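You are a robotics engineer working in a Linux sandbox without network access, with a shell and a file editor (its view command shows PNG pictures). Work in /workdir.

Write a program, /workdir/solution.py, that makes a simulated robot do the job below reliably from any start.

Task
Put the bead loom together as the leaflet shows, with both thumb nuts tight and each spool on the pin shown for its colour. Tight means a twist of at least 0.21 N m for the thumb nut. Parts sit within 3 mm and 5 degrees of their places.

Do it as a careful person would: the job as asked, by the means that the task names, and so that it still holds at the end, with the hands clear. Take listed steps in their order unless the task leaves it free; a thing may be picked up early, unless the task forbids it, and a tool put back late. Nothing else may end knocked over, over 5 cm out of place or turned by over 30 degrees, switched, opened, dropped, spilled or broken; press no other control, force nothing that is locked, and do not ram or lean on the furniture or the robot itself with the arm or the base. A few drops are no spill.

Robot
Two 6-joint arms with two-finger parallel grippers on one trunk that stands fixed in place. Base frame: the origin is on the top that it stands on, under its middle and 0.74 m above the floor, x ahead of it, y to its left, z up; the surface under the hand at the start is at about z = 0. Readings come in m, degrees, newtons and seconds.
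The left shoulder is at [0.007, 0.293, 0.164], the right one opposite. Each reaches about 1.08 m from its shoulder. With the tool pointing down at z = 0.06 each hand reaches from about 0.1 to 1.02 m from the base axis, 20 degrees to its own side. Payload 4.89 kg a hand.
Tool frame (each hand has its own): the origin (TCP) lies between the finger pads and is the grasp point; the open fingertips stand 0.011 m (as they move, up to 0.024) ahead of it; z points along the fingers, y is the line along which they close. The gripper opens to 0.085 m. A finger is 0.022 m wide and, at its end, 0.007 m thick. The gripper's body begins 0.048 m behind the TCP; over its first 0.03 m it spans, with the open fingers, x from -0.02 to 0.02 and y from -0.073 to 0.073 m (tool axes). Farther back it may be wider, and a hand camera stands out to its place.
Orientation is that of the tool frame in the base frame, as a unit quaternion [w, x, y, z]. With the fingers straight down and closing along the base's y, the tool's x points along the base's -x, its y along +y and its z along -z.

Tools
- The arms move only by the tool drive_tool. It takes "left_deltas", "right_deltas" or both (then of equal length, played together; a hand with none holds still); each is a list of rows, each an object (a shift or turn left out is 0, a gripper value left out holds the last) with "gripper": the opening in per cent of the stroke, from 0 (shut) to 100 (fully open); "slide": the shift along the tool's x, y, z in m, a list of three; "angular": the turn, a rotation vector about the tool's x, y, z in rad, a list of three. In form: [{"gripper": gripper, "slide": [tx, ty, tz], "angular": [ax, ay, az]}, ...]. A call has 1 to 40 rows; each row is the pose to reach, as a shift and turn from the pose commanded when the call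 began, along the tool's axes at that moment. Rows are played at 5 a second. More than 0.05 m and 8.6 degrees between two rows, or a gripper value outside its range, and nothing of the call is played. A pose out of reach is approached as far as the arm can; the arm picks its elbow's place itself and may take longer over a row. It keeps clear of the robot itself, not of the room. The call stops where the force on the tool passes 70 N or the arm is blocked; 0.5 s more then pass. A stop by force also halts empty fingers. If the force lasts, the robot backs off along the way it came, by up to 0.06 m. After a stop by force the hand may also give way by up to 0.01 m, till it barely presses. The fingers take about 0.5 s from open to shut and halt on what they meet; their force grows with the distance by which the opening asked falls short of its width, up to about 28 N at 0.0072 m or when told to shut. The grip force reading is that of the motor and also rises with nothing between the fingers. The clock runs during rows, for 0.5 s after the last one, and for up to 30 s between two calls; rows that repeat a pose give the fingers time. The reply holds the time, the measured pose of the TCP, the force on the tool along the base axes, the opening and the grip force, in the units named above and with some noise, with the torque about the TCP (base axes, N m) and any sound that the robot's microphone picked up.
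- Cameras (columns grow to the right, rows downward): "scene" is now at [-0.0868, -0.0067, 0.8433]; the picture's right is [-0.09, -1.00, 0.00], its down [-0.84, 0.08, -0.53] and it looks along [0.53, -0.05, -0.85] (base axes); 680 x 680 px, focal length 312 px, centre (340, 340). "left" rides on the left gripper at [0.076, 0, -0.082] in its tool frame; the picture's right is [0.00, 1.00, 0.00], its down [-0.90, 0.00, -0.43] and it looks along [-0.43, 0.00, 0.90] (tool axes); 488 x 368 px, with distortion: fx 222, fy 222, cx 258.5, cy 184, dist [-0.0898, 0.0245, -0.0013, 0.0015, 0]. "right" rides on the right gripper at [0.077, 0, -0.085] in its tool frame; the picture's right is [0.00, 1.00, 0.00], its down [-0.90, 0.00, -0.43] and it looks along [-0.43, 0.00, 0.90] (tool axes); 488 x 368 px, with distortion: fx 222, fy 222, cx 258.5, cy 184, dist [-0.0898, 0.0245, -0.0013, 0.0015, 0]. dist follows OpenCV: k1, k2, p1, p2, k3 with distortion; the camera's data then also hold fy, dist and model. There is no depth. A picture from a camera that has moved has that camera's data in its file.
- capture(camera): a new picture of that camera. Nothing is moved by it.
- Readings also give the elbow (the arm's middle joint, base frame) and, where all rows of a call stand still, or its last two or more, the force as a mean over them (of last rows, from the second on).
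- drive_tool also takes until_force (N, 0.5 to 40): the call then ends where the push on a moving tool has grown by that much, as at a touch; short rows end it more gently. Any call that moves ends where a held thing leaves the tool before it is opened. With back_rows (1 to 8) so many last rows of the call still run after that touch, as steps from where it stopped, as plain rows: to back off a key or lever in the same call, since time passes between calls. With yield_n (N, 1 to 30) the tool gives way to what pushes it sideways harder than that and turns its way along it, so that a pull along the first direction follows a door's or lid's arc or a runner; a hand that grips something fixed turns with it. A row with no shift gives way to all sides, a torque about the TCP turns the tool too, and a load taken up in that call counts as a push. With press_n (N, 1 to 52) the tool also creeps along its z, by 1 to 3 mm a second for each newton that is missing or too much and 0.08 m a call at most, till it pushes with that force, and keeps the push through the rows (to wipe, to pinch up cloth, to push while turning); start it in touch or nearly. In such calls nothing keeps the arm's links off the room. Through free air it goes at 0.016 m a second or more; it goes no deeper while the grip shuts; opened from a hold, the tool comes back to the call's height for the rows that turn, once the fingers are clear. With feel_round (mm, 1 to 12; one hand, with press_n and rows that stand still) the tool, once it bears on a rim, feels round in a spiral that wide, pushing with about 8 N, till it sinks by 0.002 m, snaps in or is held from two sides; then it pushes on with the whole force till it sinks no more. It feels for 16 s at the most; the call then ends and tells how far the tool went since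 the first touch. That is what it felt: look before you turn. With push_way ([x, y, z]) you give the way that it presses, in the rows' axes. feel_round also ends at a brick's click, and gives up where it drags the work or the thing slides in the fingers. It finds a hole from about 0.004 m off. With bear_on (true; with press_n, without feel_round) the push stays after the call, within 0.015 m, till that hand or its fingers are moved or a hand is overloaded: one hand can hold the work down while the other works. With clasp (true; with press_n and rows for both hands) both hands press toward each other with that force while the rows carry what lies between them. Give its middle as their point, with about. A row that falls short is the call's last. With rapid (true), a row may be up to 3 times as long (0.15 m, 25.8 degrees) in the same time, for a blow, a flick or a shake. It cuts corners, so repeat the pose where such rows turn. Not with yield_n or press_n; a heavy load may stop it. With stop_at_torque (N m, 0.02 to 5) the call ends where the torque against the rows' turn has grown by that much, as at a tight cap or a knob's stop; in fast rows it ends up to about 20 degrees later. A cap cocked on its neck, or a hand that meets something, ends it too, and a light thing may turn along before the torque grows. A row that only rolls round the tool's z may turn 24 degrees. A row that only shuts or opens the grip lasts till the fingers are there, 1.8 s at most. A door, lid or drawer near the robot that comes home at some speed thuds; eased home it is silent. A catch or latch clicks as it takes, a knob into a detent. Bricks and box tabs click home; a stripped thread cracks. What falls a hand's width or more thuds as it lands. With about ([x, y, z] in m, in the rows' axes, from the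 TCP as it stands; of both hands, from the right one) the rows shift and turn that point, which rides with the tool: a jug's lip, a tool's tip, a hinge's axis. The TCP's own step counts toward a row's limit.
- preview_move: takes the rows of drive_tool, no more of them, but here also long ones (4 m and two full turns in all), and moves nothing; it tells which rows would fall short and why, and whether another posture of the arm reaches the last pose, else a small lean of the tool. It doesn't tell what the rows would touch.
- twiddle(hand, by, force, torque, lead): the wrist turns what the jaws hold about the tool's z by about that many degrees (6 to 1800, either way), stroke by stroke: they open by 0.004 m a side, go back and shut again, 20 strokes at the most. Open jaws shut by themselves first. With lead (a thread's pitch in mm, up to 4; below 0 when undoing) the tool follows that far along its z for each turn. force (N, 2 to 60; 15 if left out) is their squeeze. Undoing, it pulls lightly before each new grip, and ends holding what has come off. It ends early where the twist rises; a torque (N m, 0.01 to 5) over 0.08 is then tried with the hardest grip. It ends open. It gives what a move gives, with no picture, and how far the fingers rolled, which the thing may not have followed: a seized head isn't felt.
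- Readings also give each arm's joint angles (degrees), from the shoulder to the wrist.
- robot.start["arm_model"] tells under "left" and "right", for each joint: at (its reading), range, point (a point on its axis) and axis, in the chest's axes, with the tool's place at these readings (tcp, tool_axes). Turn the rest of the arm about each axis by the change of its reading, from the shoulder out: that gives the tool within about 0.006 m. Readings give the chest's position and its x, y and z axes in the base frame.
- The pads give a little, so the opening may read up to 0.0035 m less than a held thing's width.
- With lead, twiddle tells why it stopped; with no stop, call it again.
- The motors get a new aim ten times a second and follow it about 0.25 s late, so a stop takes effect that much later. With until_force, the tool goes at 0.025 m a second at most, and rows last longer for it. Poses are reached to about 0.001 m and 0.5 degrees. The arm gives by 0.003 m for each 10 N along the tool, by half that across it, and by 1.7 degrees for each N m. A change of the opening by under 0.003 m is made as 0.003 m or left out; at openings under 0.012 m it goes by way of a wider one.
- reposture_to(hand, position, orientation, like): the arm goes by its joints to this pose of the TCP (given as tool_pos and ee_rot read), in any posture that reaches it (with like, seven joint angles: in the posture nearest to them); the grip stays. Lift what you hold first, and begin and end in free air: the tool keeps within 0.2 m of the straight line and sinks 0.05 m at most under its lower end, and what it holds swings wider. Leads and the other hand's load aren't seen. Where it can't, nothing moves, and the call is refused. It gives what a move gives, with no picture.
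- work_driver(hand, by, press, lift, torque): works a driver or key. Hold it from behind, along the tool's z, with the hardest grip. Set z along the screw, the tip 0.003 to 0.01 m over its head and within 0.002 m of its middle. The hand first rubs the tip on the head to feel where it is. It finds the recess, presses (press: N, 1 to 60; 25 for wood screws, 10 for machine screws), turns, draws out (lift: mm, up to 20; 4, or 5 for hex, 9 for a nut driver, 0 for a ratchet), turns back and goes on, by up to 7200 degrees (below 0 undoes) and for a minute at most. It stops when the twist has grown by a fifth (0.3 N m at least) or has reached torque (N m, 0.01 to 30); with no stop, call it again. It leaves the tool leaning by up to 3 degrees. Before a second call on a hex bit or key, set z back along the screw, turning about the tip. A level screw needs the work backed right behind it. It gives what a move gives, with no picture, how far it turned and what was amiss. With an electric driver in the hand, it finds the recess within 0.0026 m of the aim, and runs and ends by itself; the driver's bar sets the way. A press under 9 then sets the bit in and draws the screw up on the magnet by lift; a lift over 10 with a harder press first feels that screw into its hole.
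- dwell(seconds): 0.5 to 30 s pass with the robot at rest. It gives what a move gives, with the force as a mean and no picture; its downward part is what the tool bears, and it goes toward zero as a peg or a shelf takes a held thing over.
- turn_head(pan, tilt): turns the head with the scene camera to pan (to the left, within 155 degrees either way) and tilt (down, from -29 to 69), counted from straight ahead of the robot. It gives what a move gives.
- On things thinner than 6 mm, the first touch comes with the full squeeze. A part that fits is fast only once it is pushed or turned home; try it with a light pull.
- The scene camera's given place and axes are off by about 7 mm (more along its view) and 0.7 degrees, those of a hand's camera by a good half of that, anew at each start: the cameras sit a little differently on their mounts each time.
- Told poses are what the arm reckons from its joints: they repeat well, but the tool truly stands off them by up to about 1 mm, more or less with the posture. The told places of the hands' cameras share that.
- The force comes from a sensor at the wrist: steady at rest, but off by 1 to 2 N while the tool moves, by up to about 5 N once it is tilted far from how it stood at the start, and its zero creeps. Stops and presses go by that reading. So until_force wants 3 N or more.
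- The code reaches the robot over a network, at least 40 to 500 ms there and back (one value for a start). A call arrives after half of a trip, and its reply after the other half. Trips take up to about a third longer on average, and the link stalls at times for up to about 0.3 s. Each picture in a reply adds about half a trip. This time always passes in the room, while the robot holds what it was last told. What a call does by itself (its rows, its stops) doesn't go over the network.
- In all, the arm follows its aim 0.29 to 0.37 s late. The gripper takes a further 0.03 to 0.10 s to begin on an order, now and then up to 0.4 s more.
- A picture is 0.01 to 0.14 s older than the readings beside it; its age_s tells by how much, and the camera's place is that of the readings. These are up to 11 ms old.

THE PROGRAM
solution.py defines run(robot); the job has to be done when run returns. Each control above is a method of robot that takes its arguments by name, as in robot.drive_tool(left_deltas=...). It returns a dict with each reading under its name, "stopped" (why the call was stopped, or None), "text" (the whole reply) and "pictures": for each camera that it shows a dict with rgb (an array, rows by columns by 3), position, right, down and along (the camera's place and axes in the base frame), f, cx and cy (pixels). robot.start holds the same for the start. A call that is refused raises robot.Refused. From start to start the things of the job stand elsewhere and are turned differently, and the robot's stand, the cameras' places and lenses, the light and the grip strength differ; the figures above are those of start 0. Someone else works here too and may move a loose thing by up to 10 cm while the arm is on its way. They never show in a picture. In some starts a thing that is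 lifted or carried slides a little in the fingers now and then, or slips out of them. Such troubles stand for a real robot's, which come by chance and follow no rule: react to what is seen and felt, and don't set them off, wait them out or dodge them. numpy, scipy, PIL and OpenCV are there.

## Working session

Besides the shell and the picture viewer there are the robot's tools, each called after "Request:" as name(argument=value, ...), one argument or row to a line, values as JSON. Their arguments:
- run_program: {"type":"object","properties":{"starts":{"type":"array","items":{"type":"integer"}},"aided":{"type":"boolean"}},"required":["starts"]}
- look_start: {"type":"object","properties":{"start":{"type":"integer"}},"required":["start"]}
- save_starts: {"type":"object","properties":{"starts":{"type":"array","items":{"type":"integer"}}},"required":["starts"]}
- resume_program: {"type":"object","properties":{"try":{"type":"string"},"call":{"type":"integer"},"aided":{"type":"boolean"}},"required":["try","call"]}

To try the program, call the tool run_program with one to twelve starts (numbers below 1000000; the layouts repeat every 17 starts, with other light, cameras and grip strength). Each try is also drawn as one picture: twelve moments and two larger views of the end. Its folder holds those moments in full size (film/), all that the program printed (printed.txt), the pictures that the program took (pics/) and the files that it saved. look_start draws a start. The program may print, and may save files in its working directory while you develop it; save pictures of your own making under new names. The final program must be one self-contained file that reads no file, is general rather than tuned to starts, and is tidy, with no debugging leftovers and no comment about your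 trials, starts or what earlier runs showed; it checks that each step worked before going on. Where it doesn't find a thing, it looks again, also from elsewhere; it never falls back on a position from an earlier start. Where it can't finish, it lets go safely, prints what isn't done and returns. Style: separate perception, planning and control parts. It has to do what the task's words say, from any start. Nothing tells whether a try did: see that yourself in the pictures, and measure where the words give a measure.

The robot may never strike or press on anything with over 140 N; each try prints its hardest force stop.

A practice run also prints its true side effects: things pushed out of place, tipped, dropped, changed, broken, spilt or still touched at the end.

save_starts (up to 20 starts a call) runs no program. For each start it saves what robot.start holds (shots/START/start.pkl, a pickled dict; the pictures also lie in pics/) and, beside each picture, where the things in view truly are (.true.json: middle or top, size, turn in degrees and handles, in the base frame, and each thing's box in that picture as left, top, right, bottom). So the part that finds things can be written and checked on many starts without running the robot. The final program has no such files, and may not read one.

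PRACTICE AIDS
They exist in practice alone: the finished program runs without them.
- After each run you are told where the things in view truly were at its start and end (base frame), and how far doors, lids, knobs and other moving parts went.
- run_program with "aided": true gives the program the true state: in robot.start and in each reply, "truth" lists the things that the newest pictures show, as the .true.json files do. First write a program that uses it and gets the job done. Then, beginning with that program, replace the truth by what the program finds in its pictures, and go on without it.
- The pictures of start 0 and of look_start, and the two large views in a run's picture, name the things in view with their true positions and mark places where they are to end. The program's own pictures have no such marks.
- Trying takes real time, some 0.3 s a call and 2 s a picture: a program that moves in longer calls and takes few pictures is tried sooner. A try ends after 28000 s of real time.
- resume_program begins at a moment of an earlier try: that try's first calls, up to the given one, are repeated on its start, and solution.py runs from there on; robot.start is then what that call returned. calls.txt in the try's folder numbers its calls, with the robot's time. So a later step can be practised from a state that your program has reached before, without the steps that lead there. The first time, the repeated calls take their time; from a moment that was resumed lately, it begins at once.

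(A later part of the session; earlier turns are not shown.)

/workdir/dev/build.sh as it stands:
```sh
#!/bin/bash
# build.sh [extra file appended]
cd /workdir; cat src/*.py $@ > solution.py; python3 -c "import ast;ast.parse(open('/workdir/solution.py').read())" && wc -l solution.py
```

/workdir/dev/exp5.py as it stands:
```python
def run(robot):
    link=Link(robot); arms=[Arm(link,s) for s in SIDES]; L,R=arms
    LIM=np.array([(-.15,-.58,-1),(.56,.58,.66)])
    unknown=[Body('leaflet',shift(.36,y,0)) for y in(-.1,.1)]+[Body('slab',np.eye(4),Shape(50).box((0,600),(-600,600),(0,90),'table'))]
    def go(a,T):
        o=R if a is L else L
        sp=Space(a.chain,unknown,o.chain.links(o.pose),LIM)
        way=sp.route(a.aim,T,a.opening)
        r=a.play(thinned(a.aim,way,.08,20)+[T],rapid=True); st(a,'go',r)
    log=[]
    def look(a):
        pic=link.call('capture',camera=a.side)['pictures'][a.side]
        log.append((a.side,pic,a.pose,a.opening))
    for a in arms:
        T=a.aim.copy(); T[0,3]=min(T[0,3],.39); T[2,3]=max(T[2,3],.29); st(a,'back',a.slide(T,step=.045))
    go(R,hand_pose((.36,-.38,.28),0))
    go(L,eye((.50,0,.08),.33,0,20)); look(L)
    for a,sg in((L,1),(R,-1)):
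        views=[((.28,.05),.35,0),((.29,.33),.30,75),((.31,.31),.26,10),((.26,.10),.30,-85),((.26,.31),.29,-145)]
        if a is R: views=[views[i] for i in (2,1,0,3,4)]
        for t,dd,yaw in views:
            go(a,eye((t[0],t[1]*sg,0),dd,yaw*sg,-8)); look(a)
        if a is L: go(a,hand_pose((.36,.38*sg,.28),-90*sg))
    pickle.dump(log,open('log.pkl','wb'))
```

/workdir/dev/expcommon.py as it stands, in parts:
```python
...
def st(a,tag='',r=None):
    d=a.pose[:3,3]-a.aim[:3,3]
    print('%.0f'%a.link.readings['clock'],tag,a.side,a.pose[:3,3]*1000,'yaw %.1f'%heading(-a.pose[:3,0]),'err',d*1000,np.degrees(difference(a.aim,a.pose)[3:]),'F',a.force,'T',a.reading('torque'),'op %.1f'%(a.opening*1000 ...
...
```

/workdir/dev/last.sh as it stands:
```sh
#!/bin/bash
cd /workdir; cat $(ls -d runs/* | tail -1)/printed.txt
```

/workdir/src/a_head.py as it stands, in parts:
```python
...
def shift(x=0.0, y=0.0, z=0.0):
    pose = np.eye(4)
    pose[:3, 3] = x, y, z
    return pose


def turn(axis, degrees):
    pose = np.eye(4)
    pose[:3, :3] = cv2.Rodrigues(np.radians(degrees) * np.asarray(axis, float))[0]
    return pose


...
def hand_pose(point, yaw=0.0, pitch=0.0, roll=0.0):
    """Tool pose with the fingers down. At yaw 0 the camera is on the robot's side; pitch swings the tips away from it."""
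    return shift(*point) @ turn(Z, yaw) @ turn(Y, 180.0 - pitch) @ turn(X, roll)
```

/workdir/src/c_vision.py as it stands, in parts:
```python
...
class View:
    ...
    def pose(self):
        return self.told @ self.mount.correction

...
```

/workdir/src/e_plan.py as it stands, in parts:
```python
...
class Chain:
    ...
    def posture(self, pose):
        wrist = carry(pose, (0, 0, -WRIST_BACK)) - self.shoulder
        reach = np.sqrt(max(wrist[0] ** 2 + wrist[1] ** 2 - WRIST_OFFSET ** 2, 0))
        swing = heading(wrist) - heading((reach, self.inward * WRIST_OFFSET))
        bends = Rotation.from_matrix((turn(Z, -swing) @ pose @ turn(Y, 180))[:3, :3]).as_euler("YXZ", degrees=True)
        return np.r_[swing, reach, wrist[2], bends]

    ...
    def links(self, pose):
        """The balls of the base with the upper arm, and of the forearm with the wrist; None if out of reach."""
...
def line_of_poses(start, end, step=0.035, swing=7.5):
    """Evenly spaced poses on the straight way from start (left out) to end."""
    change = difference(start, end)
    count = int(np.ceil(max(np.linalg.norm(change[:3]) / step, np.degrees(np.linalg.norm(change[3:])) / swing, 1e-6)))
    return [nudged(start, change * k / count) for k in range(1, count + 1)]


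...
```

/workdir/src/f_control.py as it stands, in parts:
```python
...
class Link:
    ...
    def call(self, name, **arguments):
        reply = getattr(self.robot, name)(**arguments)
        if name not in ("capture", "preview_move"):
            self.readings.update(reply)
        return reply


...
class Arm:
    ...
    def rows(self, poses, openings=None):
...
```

Request:
run_program(
  starts=[4,7,12,15],
)

```text
start 4: the program ran to its end; ended at 31 s after 26 calls; force stops 0; side effects: none; picture: runs/008_start4/film.png
truly, at the start (base frame, m): loom bed middle [0.171, 0.065, 0.024], turned 104.0 degrees; end frame middle [0.286, 0.322, 0.044], turned 0.0 degrees; warp roller middle [0.286, 0.414, 0.021], turned -90.0 degrees; spring comb middle [0.286, 0.48, 0.025], turned -90.0 degrees; end frame middle [0.285, -0.192, 0.044], turned 0.0 degrees; warp roller middle [0.285, -0.284, 0.021], turned -90.0 degrees; spring comb middle [0.285, -0.35, 0.025], turned -90.0 degrees; thread spool middle [0.16, -0.225, 0.027], turned -72.0 degrees; bead dish middle [0.179, -0.322, 0.019], turned -90.0 degrees; thumb nut middle [0.312, 0.198, 0.008], turned 123.0 degrees; thumb nut middle [0.191, -0.16, 0.017], turned -55.0 degrees; leaflet middle [0.47, 0.065, 0.133], turned -90.0 degrees; parts board middle [0.245, -0.26, 0.009], turned -90.0 degrees; parts board middle [0.246, 0.39, 0.009], turned -90.0 degrees
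truly, at the end (base frame, m): loom bed middle [0.171, 0.065, 0.024], turned 104.0 degrees; end frame middle [0.286, 0.322, 0.044], turned 0.0 degrees; warp roller middle [0.286, 0.414, 0.021], turned -90.0 degrees; spring comb middle [0.286, 0.48, 0.025], turned -90.0 degrees; thread spool middle [0.184, 0.46, 0.027], turned 97.0 degrees; end frame middle [0.285, -0.192, 0.044], turned 0.0 degrees; warp roller middle [0.285, -0.284, 0.021], turned -90.0 degrees; spring comb middle [0.285, -0.35, 0.025], turned -90.0 degrees; thread spool middle [0.16, -0.225, 0.027], turned -72.0 degrees; bead dish middle [0.179, -0.322, 0.019], turned -90.0 degrees; thumb nut middle [0.312, 0.198, 0.008], turned 123.0 degrees; thumb nut middle [0.191, -0.16, 0.017], turned -55.0 degrees; parts board middle [0.245, -0.26, 0.009], turned -90.0 degrees; parts board middle [0.246, 0.39, 0.009], turned -90.0 degrees; leaflet middle [0.47, 0.065, 0.133], turned -90.0 degrees
2 back left [390.1 264.6 290.1] yaw -0.0 err [ 0.1 -0.3  0.1] [0. 0. 0.] F [ 0.5 -0.1 -0.4] T [0.01, 0.07, 0.01] op 85.3 0.1 None
3 back right [ 389.7 -261.4  289.7] yaw -0.2 err [-0.3 -0.2 -0.3] [0.   0.   0.11] F [0.4 0.8 0.7] T [-0.11, 0.05, 0.01] op 85.3 0.0 None
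4 go right [ 359.6 -380.   279.7] yaw -0.1 err [-0.4  0.  -0.3] [-0.11  0.    0.11] F [0.4 1.  0.6] T [-0.13, 0.06, 0.0] op 85.3 0.2 None
6 go left [365.3  -0.2 258.1] yaw -0.0 err [-0.38 -0.2   0.48] [0.   0.19 0.  ] F [ 0.  -0.5 -1.2] T [0.06, -0.04, 0.03] op 85.3 0.0 None
8 go left [238.5  50.1 239.5] yaw -0.2 err [-0.28  0.1   0.53] [-0.02  0.02  0.23] F [-0.1  0.1 -0.2] T [-0.01, -0.03, 0.0] op 85.3 0.0 None
11 go left [283.2 304.8 191.2] yaw 75.1 err [-0.02  0.09 -0.08] [ 0.01  0.1  -0.09] F [ 0.1 -0.3 -0.5] T [0.04, 0.0, -0.01] op 85.3 0.0 None
13 go left [296.4 307.8 153.1] yaw 9.9 err [ 0.34  0.26 -0.03] [-0.25  0.04  0.09] F [-0.3  0.4  0. ] T [-0.06, -0.05, 0.03] op 85.3 0.2 None
16 go left [257.5 125.7 191.2] yaw -85.3 err [-0.22 -0.39 -0.08] [-0.2  -0.22  0.28] F [ 0.3  0.6 -0.1] T [-0.08, 0.04, 0.03] op 85.3 0.1 None
18 go left [279.  323.1 182.1] yaw -145.0 err [ 0.01 -0.2   0.36] [-0.06 -0.2   0.01] F [-0.1 -0.4 -0.8] T [0.08, -0.03, 0.02] op 85.3 0.1 None
20 go left [360.6 380.3 280.2] yaw -89.8 err [0.6 0.3 0.2] [-0.    0.   -0.16] F [-0.4  0.3 -0.2] T [-0.06, -0.06, 0.01] op 85.3 0.0 None
22 go right [ 295.8 -307.8  154. ] yaw -10.1 err [-0.26 -0.26  0.87] [-0.12 -0.05  0.11] F [0.2 0.1 1.2] T [0.0, 0.0, 0.03] op 85.3 0.0 None
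24 go right [ 283.5 -304.3  191.8] yaw -75.3 err [0.28 0.41 0.52] [ 0.16 -0.04  0.27] F [ 0.5 -0.3  0.1] T [0.06, 0.05, 0.01] op 85.3 0.0 None
26 go right [238.9 -49.8 239.4] yaw -0.0 err [0.12 0.2  0.43] [ 0.23 -0.09  0.02] F [ 0.1 -0.6  1.1] T [0.09, -0.03, 0.01] op 85.3 0.0 None
29 go right [ 257.9 -125.8  191.6] yaw 84.9 err [0.18 0.29 0.32] [-0.07 -0.12  0.12] F [ 0.1 -0.1  1. ] T [0.03, 0.03, -0.01] op 85.3 0.0 None
31 go right [ 278.4 -322.9  181.5] yaw 145.0 err [-0.59  0.4  -0.24] [ 0.13 -0.35 -0.01] F [0.  0.8 0.8] T [-0.11, 0.03, -0.02] op 85.3 0.0 None

start 7: the program ran to its end; ended at 34 s after 26 calls; force stops 0; side effects: none; picture: runs/008_start7/film.png
truly, at the start (base frame, m): loom bed middle [0.232, -0.035, 0.024], turned -87.0 degrees; end frame middle [0.285, 0.222, 0.044], turned 0.0 degrees; warp roller middle [0.285, 0.314, 0.021], turned -90.0 degrees; spring comb middle [0.286, 0.38, 0.025], turned -90.0 degrees; thread spool middle [0.18, 0.324, 0.027], turned 76.0 degrees; end frame middle [0.286, -0.292, 0.044], turned 0.0 degrees; warp roller middle [0.322, -0.425, 0.02], turned 94.0 degrees; spring comb middle [0.286, -0.45, 0.025], turned -90.0 degrees; thread spool middle [0.196, -0.359, 0.027], turned -113.0 degrees; bead dish middle [0.18, -0.422, 0.019], turned -90.0 degrees; thumb nut middle [0.15, 0.256, 0.017], turned 135.0 degrees; thumb nut middle [0.188, -0.287, 0.017], turned -178.0 degrees; leaflet middle [0.481, -0.022, 0.133], turned -90.0 degrees; parts board middle [0.246, -0.36, 0.009], turned -90.0 degrees
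truly, at the end (base frame, m): loom bed middle [0.232, -0.035, 0.024], turned -87.0 degrees; end frame middle [0.285, 0.222, 0.044], turned 0.0 degrees; warp roller middle [0.285, 0.314, 0.021], turned -90.0 degrees; spring comb middle [0.286, 0.38, 0.025], turned -90.0 degrees; thread spool middle [0.18, 0.324, 0.027], turned 76.0 degrees; end frame middle [0.286, -0.292, 0.044], turned 0.0 degrees; warp roller middle [0.322, -0.425, 0.02], turned 94.0 degrees; spring comb middle [0.286, -0.45, 0.025], turned -90.0 degrees; thread spool middle [0.196, -0.359, 0.027], turned -113.0 degrees; bead dish middle [0.18, -0.422, 0.019], turned -90.0 degrees; thumb nut middle [0.15, 0.256, 0.017], turned 135.0 degrees; thumb nut middle [0.188, -0.287, 0.017], turned -178.0 degrees; parts board middle [0.246, -0.36, 0.009], turned -90.0 degrees; parts board middle [0.245, 0.29, 0.009], turned -90.0 degrees; leaflet middle [0.481, -0.022, 0.133], turned -90.0 degrees
2 back left [390.3 -39.6 290.1] yaw -0.0 err [0.3 0.3 0.1] [0. 0. 0.] F [-0.1 -0.3 -0.5] T [0.04, -0.01, -0.01] op 85.2 0.0 None
3 back right [ 389.8 -281.4  290. ] yaw -0.0 err [-0.2  0.4  0. ] [0. 0. 0.] F [ 0.2 -0.1  0.2] T [0.04, 0.02, 0.0] op 85.2 0.1 None
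5 go right [ 359.8 -379.8  280.3] yaw -0.0 err [-0.2  0.2  0.3] [-0.11  0.    0.  ] F [-0.3  0.5  0.2] T [-0.08, -0.05, -0.01] op 85.2 0.1 None
6 go left [365.4   0.  257.7] yaw 0.2 err [-0.28  0.    0.08] [-0.04 -0.04 -0.23] F [0.5 0.  1.1] T [0.01, 0.12, 0.0] op 85.2 0.1 None
8 go left [238.6  50.1 239.7] yaw -0.1 err [-0.18  0.1   0.73] [-0.01 -0.32  0.11] F [-0.3 -0.8  0. ] T [0.11, -0.04, -0.03] op 85.2 0.0 None
11 go left [283.3 304.7 191.4] yaw 74.8 err [ 0.08 -0.01  0.12] [-0.01  0.1   0.16] F [ 0.  -0.5  0.7] T [0.07, -0.01, 0.0] op 85.2 0.2 None
14 go left [296.  307.5 153.1] yaw 9.9 err [-0.06 -0.04 -0.03] [-0.13 -0.07  0.1 ] F [-0.5  0.3  0.5] T [-0.05, -0.07, 0.0] op 85.2 0.2 None
17 go left [257.7 126.5 190.8] yaw -85.0 err [-0.02  0.41 -0.48] [ 0.13  0.12 -0.03] F [ 0.2  0.6 -0.2] T [-0.07, 0.04, -0.01] op 85.2 0.0 None
19 go left [279.  323.3 181.9] yaw -145.1 err [0.01 0.   0.16] [ 0.01 -0.06  0.13] F [ 0.1 -0.7  0.4] T [0.09, 0.01, 0.0] op 85.2 0.0 None
21 go left [360.4 380.1 279.8] yaw -89.8 err [ 0.4  0.1 -0.2] [ 0.16  0.   -0.16] F [ 0.5 -0.1  0.4] T [0.02, 0.07, -0.01] op 85.2 0.1 None
23 go right [ 296.3 -307.9  153.2] yaw -10.1 err [ 0.24 -0.36  0.07] [-0.   -0.06  0.12] F [0.6 0.4 0.9] T [-0.05, 0.03, 0.01] op 85.2 0.0 None
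26 go right [ 283.3 -304.8  191.1] yaw -74.8 err [ 0.08 -0.09 -0.18] [ 0.06 -0.23 -0.22] F [ 0.1 -0.5  0.2] T [0.09, -0.01, -0.03] op 85.2 0.0 None
28 go right [238.8 -49.7 239. ] yaw 0.0 err [0.02 0.3  0.03] [-0.11  0.14 -0.01] F [ 0.5 -0.8  0.6] T [0.1, 0.05, -0.03] op 85.2 0.0 None
31 go right [ 257.2 -126.1  191.4] yaw 85.1 err [-0.52 -0.01  0.12] [-0.05 -0.13 -0.13] F [-0.2  0.   1. ] T [0.01, 0.0, 0.0] op 85.2 0.1 None
33 go right [ 278.9 -323.1  181.3] yaw 144.9 err [-0.09  0.2  -0.44] [0.15 0.13 0.14] F [ 0.  -0.5  0.5] T [0.08, 0.02, 0.0] op 85.2 0.0 None

start 12: the program ran to its end; ended at 27 s after 26 calls; force stops 0; side effects: none; picture: runs/008_start12/film.png
truly, at the start (base frame, m): loom bed middle [0.255, -0.024, 0.024], turned 103.0 degrees; end frame middle [0.301, 0.216, 0.044], turned 176.0 degrees; warp roller middle [0.335, 0.314, 0.021], turned -90.0 degrees; spring comb middle [0.335, 0.38, 0.025], turned -90.0 degrees; thread spool middle [0.209, 0.216, 0.027], turned 157.0 degrees; end frame middle [0.335, -0.292, 0.044], turned 0.0 degrees; warp roller middle [0.335, -0.384, 0.021], turned -90.0 degrees; spring comb middle [0.335, -0.45, 0.025], turned -90.0 degrees; thread spool middle [0.236, -0.35, 0.027], turned 70.0 degrees; bead dish middle [0.205, -0.422, 0.019], turned -3.0 degrees; thumb nut middle [0.243, 0.348, 0.017], turned -124.0 degrees; thumb nut middle [0.206, -0.232, 0.013], turned -34.0 degrees; leaflet middle [0.526, -0.053, 0.133], turned -90.0 degrees; parts board middle [0.295, -0.36, 0.009], turned -90.0 degrees; leaflet middle [0.519, -0.365, 0.813], turned -90.0 degrees
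truly, at the end (base frame, m): loom bed middle [0.255, -0.024, 0.024], turned 103.0 degrees; end frame middle [0.301, 0.216, 0.044], turned 176.0 degrees; warp roller middle [0.335, 0.314, 0.021], turned -90.0 degrees; spring comb middle [0.335, 0.38, 0.025], turned -90.0 degrees; thread spool middle [0.209, 0.216, 0.027], turned 157.0 degrees; end frame middle [0.335, -0.292, 0.044], turned 0.0 degrees; warp roller middle [0.335, -0.384, 0.021], turned -90.0 degrees; spring comb middle [0.335, -0.45, 0.025], turned -90.0 degrees; thread spool middle [0.236, -0.35, 0.027], turned 70.0 degrees; bead dish middle [0.205, -0.422, 0.019], turned -3.0 degrees; thumb nut middle [0.243, 0.348, 0.017], turned -124.0 degrees; thumb nut middle [0.206, -0.232, 0.013], turned -34.0 degrees; parts board middle [0.295, -0.36, 0.009], turned -90.0 degrees; parts board middle [0.295, 0.29, 0.009], turned -90.0 degrees; leaflet middle [0.526, -0.053, 0.133], turned -90.0 degrees
1 back left [389.8  -8.6 298.3] yaw 0.1 err [-0.2  0.2  0. ] [ 0.   -0.11 -0.11] F [-0.4 -0.5 -0.4] T [0.07, -0.06, 0.01] op 85.3 0.1 None
3 back right [ 389.5 -405.7  323. ] yaw 0.1 err [-0.5 -0.2 -0.3] [ 0.   -0.11  0.  ] F [ 0.2  0.1 -0.2] T [0.01, 0.03, 0.0] op 85.3 0.0 None
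4 go right [ 359.7 -380.9  280. ] yaw 0.1 err [-0.3 -0.9  0. ] [ 0.23  0.11 -0.11] F [ 0.  -0.7  0.3] T [0.1, 0.0, 0.0] op 85.3 0.1 None
5 go left [366.    0.  257.7] yaw -0.2 err [0.32 0.   0.08] [ 0.04 -0.04  0.23] F [-0.5  0.2 -0.8] T [0.0, -0.12, -0.01] op 85.3 0.1 None
7 go left [238.6  49.9 240. ] yaw -0.0 err [-0.18 -0.1   1.03] [ 0.   -0.09  0.  ] F [-0.3  0.1  0.8] T [0.0, -0.08, 0.02] op 85.3 0.0 None
9 go left [283.1 304.1 191.1] yaw 75.3 err [-0.12 -0.61 -0.18] [ 0.11  0.17 -0.25] F [-0.3 -0.7 -0.8] T [0.1, -0.04, 0.02] op 85.3 0.1 None
11 go left [296.2 307.1 153.2] yaw 9.9 err [ 0.14 -0.44  0.07] [-0.13 -0.07  0.1 ] F [-0.9  0.   0. ] T [-0.02, -0.14, 0.01] op 85.3 0.0 None
14 go left [257.3 125.6 191.7] yaw -84.8 err [-0.42 -0.49  0.42] [ 0.15 -0.04 -0.19] F [-0.2  0.6 -0.3] T [-0.07, -0.04, -0.01] op 85.3 0.0 None
16 go left [279.1 322.8 181.4] yaw -145.2 err [ 0.11 -0.5  -0.34] [ 0.   -0.06  0.24] F [ 0.2 -0.5  0. ] T [0.08, 0.02, 0.01] op 85.3 0.1 None
17 go left [360.1 379.7 280.1] yaw -90.2 err [ 0.1 -0.3  0.1] [0.16 0.   0.16] F [ 0.1 -0.3 -0.7] T [0.04, 0.01, -0.01] op 85.3 0.1 None
19 go right [ 296.  -308.1  152.8] yaw -9.9 err [-0.06 -0.56 -0.33] [ 0.35 -0.09 -0.09] F [ 0.3  0.  -0.5] T [0.01, 0.05, 0.0] op 85.3 0.1 None
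21 go right [ 282.9 -305.3  190.9] yaw -74.9 err [-0.32 -0.59 -0.38] [ 0.04 -0.23 -0.06] F [ 0.4 -0.6 -0.8] T [0.11, 0.06, 0.0] op 85.3 0.1 None
23 go right [238.3 -50.2 238.7] yaw -0.0 err [-0.48 -0.2  -0.27] [0.11 0.15 0.01] F [ 0.  -0.4 -0.8] T [0.06, 0.03, -0.02] op 85.3 0.0 None
25 go right [ 257.7 -126.8  191.3] yaw 85.1 err [-0.02 -0.71  0.02] [-0.13  0.13 -0.05] F [0.  0.6 0.3] T [-0.06, 0.02, -0.01] op 85.3 0.2 None
27 go right [ 278.7 -323.1  181.4] yaw 144.9 err [-0.29  0.2  -0.34] [ 0.08 -0.09  0.13] F [0.  0.  0.5] T [-0.01, 0.02, 0.0] op 85.3 0.1 None

start 15: the program ran to its end; ended at 36 s after 26 calls; force stops 0; side effects: none; picture: runs/008_start15/film.png
truly, at the start (base frame, m): loom bed middle [0.24, -0.103, 0.024], turned -130.0 degrees; end frame middle [0.335, 0.172, 0.044], turned 0.0 degrees; warp roller middle [0.335, 0.264, 0.021], turned -90.0 degrees; spring comb middle [0.335, 0.33, 0.025], turned -90.0 degrees; thread spool middle [0.247, 0.086, 0.013], turned -6.0 degrees; end frame middle [0.335, -0.342, 0.044], turned 0.0 degrees; warp roller middle [0.335, -0.434, 0.021], turned -90.0 degrees; spring comb middle [0.335, -0.5, 0.025], turned -90.0 degrees; thread spool middle [0.242, -0.387, 0.027], turned -23.0 degrees; bead dish middle [0.229, -0.472, 0.019], turned -90.0 degrees; thumb nut middle [0.227, 0.282, 0.017], turned 75.0 degrees; thumb nut middle [0.202, -0.319, 0.017], turned 58.0 degrees; leaflet middle [0.526, -0.1, 0.133], turned -89.0 degrees; parts board middle [0.295, -0.41, 0.009], turned -90.0 degrees
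truly, at the end (base frame, m): loom bed middle [0.24, -0.103, 0.024], turned -130.0 degrees; end frame middle [0.335, 0.172, 0.044], turned 0.0 degrees; warp roller middle [0.335, 0.264, 0.021], turned -90.0 degrees; spring comb middle [0.335, 0.33, 0.025], turned -90.0 degrees; thread spool middle [0.247, 0.086, 0.013], turned -6.0 degrees; end frame middle [0.335, -0.342, 0.044], turned 0.0 degrees; warp roller middle [0.335, -0.434, 0.021], turned -90.0 degrees; spring comb middle [0.335, -0.5, 0.025], turned -90.0 degrees; thread spool middle [0.242, -0.387, 0.027], turned -23.0 degrees; bead dish middle [0.229, -0.472, 0.019], turned -90.0 degrees; thumb nut middle [0.227, 0.282, 0.017], turned 75.0 degrees; thumb nut middle [0.202, -0.319, 0.017], turned 58.0 degrees; parts board middle [0.295, -0.41, 0.009], turned -90.0 degrees; parts board middle [0.295, 0.24, 0.009], turned -90.0 degrees; leaflet middle [0.526, -0.1, 0.133], turned -89.0 degrees; club t-shirt middle [0.242, 0.689, 0.04], its own corners (two of the hem, then the upper outer ends) [[0.23, 0.725, 0.006], [0.216, 0.701, 0.006], [0.26, 0.617, 0.005], [0.176, 0.792, 0.005]], the middle of its top edge [0.269, 0.746, 0.008], 19% lying open
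2 back left [389.4 -38.4 305.1] yaw 0.1 err [-0.6  0.7  0.2] [ 0.   -0.11  0.  ] F [0.2 0.  0.2] T [0.01, 0.01, -0.02] op 85.2 0.0 None
3 back right [ 145.6 -662.7  303.2] yaw -0.0 err [0. 0. 0.] [0. 0. 0.] F [0.  0.1 0.1] T [-0.01, 0.0, 0.0] op 85.2 0.2 None
6 go right [ 360.  -380.   279.7] yaw -0.0 err [ 0.   0.  -0.3] [0.   0.11 0.  ] F [-0.1 -0.4  0.5] T [0.07, -0.02, 0.01] op 85.2 0.1 None
7 go left [365.8   0.  258.1] yaw 0.2 err [0.12 0.   0.48] [ 0.21  0.08 -0.15] F [-0.8  0.9  0.2] T [-0.12, -0.1, -0.06] op 85.2 0.1 None
9 go left [239.   50.  239.4] yaw -0.0 err [0.22 0.   0.43] [0.23 0.02 0.02] F [ 0.5 -0.5  0.5] T [0.08, 0.04, -0.01] op 85.2 0.1 None
12 go left [283.3 304.5 191.4] yaw 74.7 err [ 0.08 -0.21  0.12] [0.16 0.24 0.33] F [-0.4 -0.6 -0.1] T [0.11, -0.07, 0.0] op 85.2 0.0 None
15 go left [296.2 307.7 153.1] yaw 9.9 err [ 0.14  0.16 -0.03] [-0.14  0.05  0.1 ] F [ 0.3 -0.7  0.5] T [0.1, 0.03, -0.01] op 85.2 0.1 None
18 go left [257.8 125.5 191.5] yaw -85.0 err [ 0.08 -0.59  0.22] [-0.02 -0.05 -0.04] F [0.6 0.2 0.6] T [-0.03, 0.07, 0.0] op 85.2 0.0 None
21 go left [279.9 323.5 180.9] yaw -145.1 err [ 0.91  0.2  -0.84] [ 0.05 -0.17  0.13] F [-0.3 -0.3  0.1] T [0.05, -0.06, -0.02] op 85.2 0.0 None
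23 go left [360.5 380.3 280.1] yaw -90.0 err [0.5 0.3 0.1] [-0.16 -0.16  0.  ] F [-0.4  0.  -0.4] T [0.0, -0.08, -0.01] op 85.2 0.1 None
24 go right [ 295.9 -308.1  152.6] yaw -10.0 err [-0.16 -0.56 -0.53] [ 0.   -0.06  0.  ] F [-0.2 -0.1  0.7] T [0.02, -0.05, 0.0] op 85.2 0.0 None
28 go right [ 283.3 -304.9  191.1] yaw -75.0 err [ 0.08 -0.19 -0.18] [ 0.02 -0.06  0.01] F [-0.2  0.   0. ] T [0.02, -0.03, -0.03] op 85.2 0.1 None
30 go right [238.8 -49.9 238.2] yaw 0.2 err [ 0.02  0.1  -0.77] [-0.1   0.02 -0.24] F [-0.4 -0.4  0.6] T [0.05, -0.07, -0.02] op 85.2 0.0 None
33 go right [ 258.3 -126.4  190.5] yaw 84.9 err [ 0.58 -0.31 -0.78] [0.18 0.11 0.13] F [-0.1  0.7  0. ] T [-0.09, -0.03, 0.0] op 85.2 0.0 None
36 go right [ 279.1 -323.4  181.4] yaw 144.9 err [ 0.11 -0.1  -0.34] [-0.25  0.01  0.11] F [ 0.1  0.5 -0.2] T [-0.07, 0.01, -0.03] op 85.2 0.1 None
```

```bash
cd /workdir; dev/last.sh | cut -c1-250; for d in runs/*; do echo $d $(stat -c %y $d/solution.py | cut -c12-19) $(stat -c %z $d/film.png | cut -c12-19) $(tail -1 $d/calls.txt) $(ls $d/pics | wc -l); done
```

```text
2 back left [390.3 -39.6 290.1] yaw -0.0 err [0.3 0.3 0.1] [0. 0. 0.] F [-0.1 -0.3 -0.5] T [0.04, -0.01, -0.01] op 85.2 0.0 None
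3 back right [ 389.8 -281.4  290. ] yaw -0.0 err [-0.2  0.4  0. ] [0. 0. 0.] F [ 0.2 -0.1  0.2] T [0.04, 0.02, 0.0] op 85.2 0.1 None
5 go right [ 359.8 -379.8  280.3] yaw -0.0 err [-0.2  0.2  0.3] [-0.11  0.    0.  ] F [-0.3  0.5  0.2] T [-0.08, -0.05, -0.01] op 85.2 0.1 None
6 go left [365.4   0.  257.7] yaw 0.2 err [-0.28  0.    0.08] [-0.04 -0.04 -0.23] F [0.5 0.  1.1] T [0.01, 0.12, 0.0] op 85.2 0.1 None
8 go left [238.6  50.1 239.7] yaw -0.1 err [-0.18  0.1   0.73] [-0.01 -0.32  0.11] F [-0.3 -0.8  0. ] T [0.11, -0.04, -0.03] op 85.2 0.0 None
11 go left [283.3 304.7 191.4] yaw 74.8 err [ 0.08 -0.01  0.12] [-0.01  0.1   0.16] F [ 0.  -0.5  0.7] T [0.07, -0.01, 0.0] op 85.2 0.2 None
14 go left [296.  307.5 153.1] yaw 9.9 err [-0.06 -0.04 -0.03] [-0.13 -0.07  0.1 ] F [-0.5  0.3  0.5] T [-0.05, -0.07, 0.0] op 85.2 0.2 None
17 go left [257.7 126.5 190.8] yaw -85.0 err [-0.02  0.41 -0.48] [ 0.13  0.12 -0.03] F [ 0.2  0.6 -0.2] T [-0.07, 0.04, -0.01] op 85.2 0.0 None
19 go left [279.  323.3 181.9] yaw -145.1 err [0.01 0.   0.16] [ 0.01 -0.06  0.13] F [ 0.1 -0.7  0.4] T [0.09, 0.01, 0.0] op 85.2 0.0 None
21 go left [360.4 380.1 279.8] yaw -89.8 err [ 0.4  0.1 -0.2] [ 0.16  0.   -0.16] F [ 0.5 -0.1  0.4] T [0.02, 0.07, -0.01] op 85.2 0.1 None
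23 go right [ 296.3 -307.9  153.2] yaw -10.1 err [ 0.24 -0.36  0.07] [-0.   -0.06  0.12] F [0.6 0.4 0.9] T [-0.05, 0.03, 0.01] op 85.2 0.0 None
26 go right [ 283.3 -304.8  191.1] yaw -74.8 err [ 0.08 -0.09 -0.18] [ 0.06 -0.23 -0.22] F [ 0.1 -0.5  0.2] T [0.09, -0.01, -0.03] op 85.2 0.0 None
28 go right [238.8 -49.7 239. ] yaw 0.0 err [0.02 0.3  0.03] [-0.11  0.14 -0.01] F [ 0.5 -0.8  0.6] T [0.1, 0.05, -0.03] op 85.2 0.0 None
31 go right [ 257.2 -126.1  191.4] yaw 85.1 err [-0.52 -0.01  0.12] [-0.05 -0.13 -0.13] F [-0.2  0.   1. ] T [0.01, 0.0, 0.0] op 85.2 0.1 None
33 go right [ 278.9 -323.1  181.3] yaw 144.9 err [-0.09  0.2  -0.44] [0.15 0.13 0.14] F [ 0.  -0.5  0.5] T [0.08, 0.02, 0.0] op 85.2 0.0 None
runs/002_start1 15:14:02 15:15:14 45 45.0 s capture 48
runs/003_start1 15:17:42 15:19:58 80 96.0 s capture 80
runs/004_start1 15:28:08 15:29:01 33 50.8 s drive_tool 6
runs/005_start1 15:31:04 15:32:47 42 64.5 s capture 32
runs/006_start1 15:34:08 15:42:12 87 286.6 s capture 48
runs/007_start1 15:45:34 15:53:29 95 304.6 s drive_tool 4
runs/008_start12 16:03:19 16:04:16 26 27.2 s capture 28
runs/008_start15 16:03:19 16:04:25 26 36.0 s capture 28
runs/008_start4 16:03:20 16:04:21 26 31.1 s capture 28
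runs/008_start7 16:03:20 16:04:23 26 33.6 s capture 28
```

```bash
cd /workdir
python3 - <<'EOF'
s=open('/workdir/dev/exp5.py').read()
s=s.replace("def run(robot):","def st(*a): pass\ndef run(robot):")
s+='''
    rng=np.random.default_rng(int(abs(L.pose[0,3])*1e7+abs(R.pose[1,3])*1e6+link.readings['clock']*100)); prev=[]
    for a,sg in((R,-1),(L,1)):
        o=R if a is L else L
        go(a,hand_pose((.36,.36*sg,.22),0))
        for k in range(14):
            if k<11:
                phi=np.radians(rng.uniform(-70,25))*sg; rho=.11; tilt=rng.choice([0,15,30,45]); az=np.degrees(phi)+rng.uniform(-30,30)
                p=np.array([.06+rho*np.cos(phi),.42*sg+rho*np.sin(phi),.04])
                T=shift(*p)@turn(Z,az)@turn(Y,tilt)@turn(Z,-az)@hand_pose((0,0,0),az+rng.choice([0,180,90,-90,rng.uniform(-180,180)]))
                T0=shift(.14*np.cos(phi),.14*np.sin(phi),0)@T
            else:
                T=hand_pose((.06,-sg*rng.uniform(0,.22),.08),rng.uniform(-120,120)); T0=shift(.2,0,0)@T
            if a.chain.links(T0) is None: continue
            q0,q1=a.chain.posture(a.aim),a.chain.posture(T0)
            way=[a.chain.pose(q0+(q1-q0)*t) for t in np.linspace(0,1,9)[1:]]+line_of_poses(T0,T,.007)
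            r=link.call('preview_move',**a.rows(way)); prev.append((a.side,way,r['text'],o.pose))
        go(a,hand_pose((.36,.38*sg,.28),0))
    pickle.dump(prev,open('prev.pkl','wb'))
'''
open('/workdir/dev/exp5.py','w').write(s)
EOF
dev/build.sh dev/expcommon.py dev/exp5.py
```

```text
847 solution.py
```

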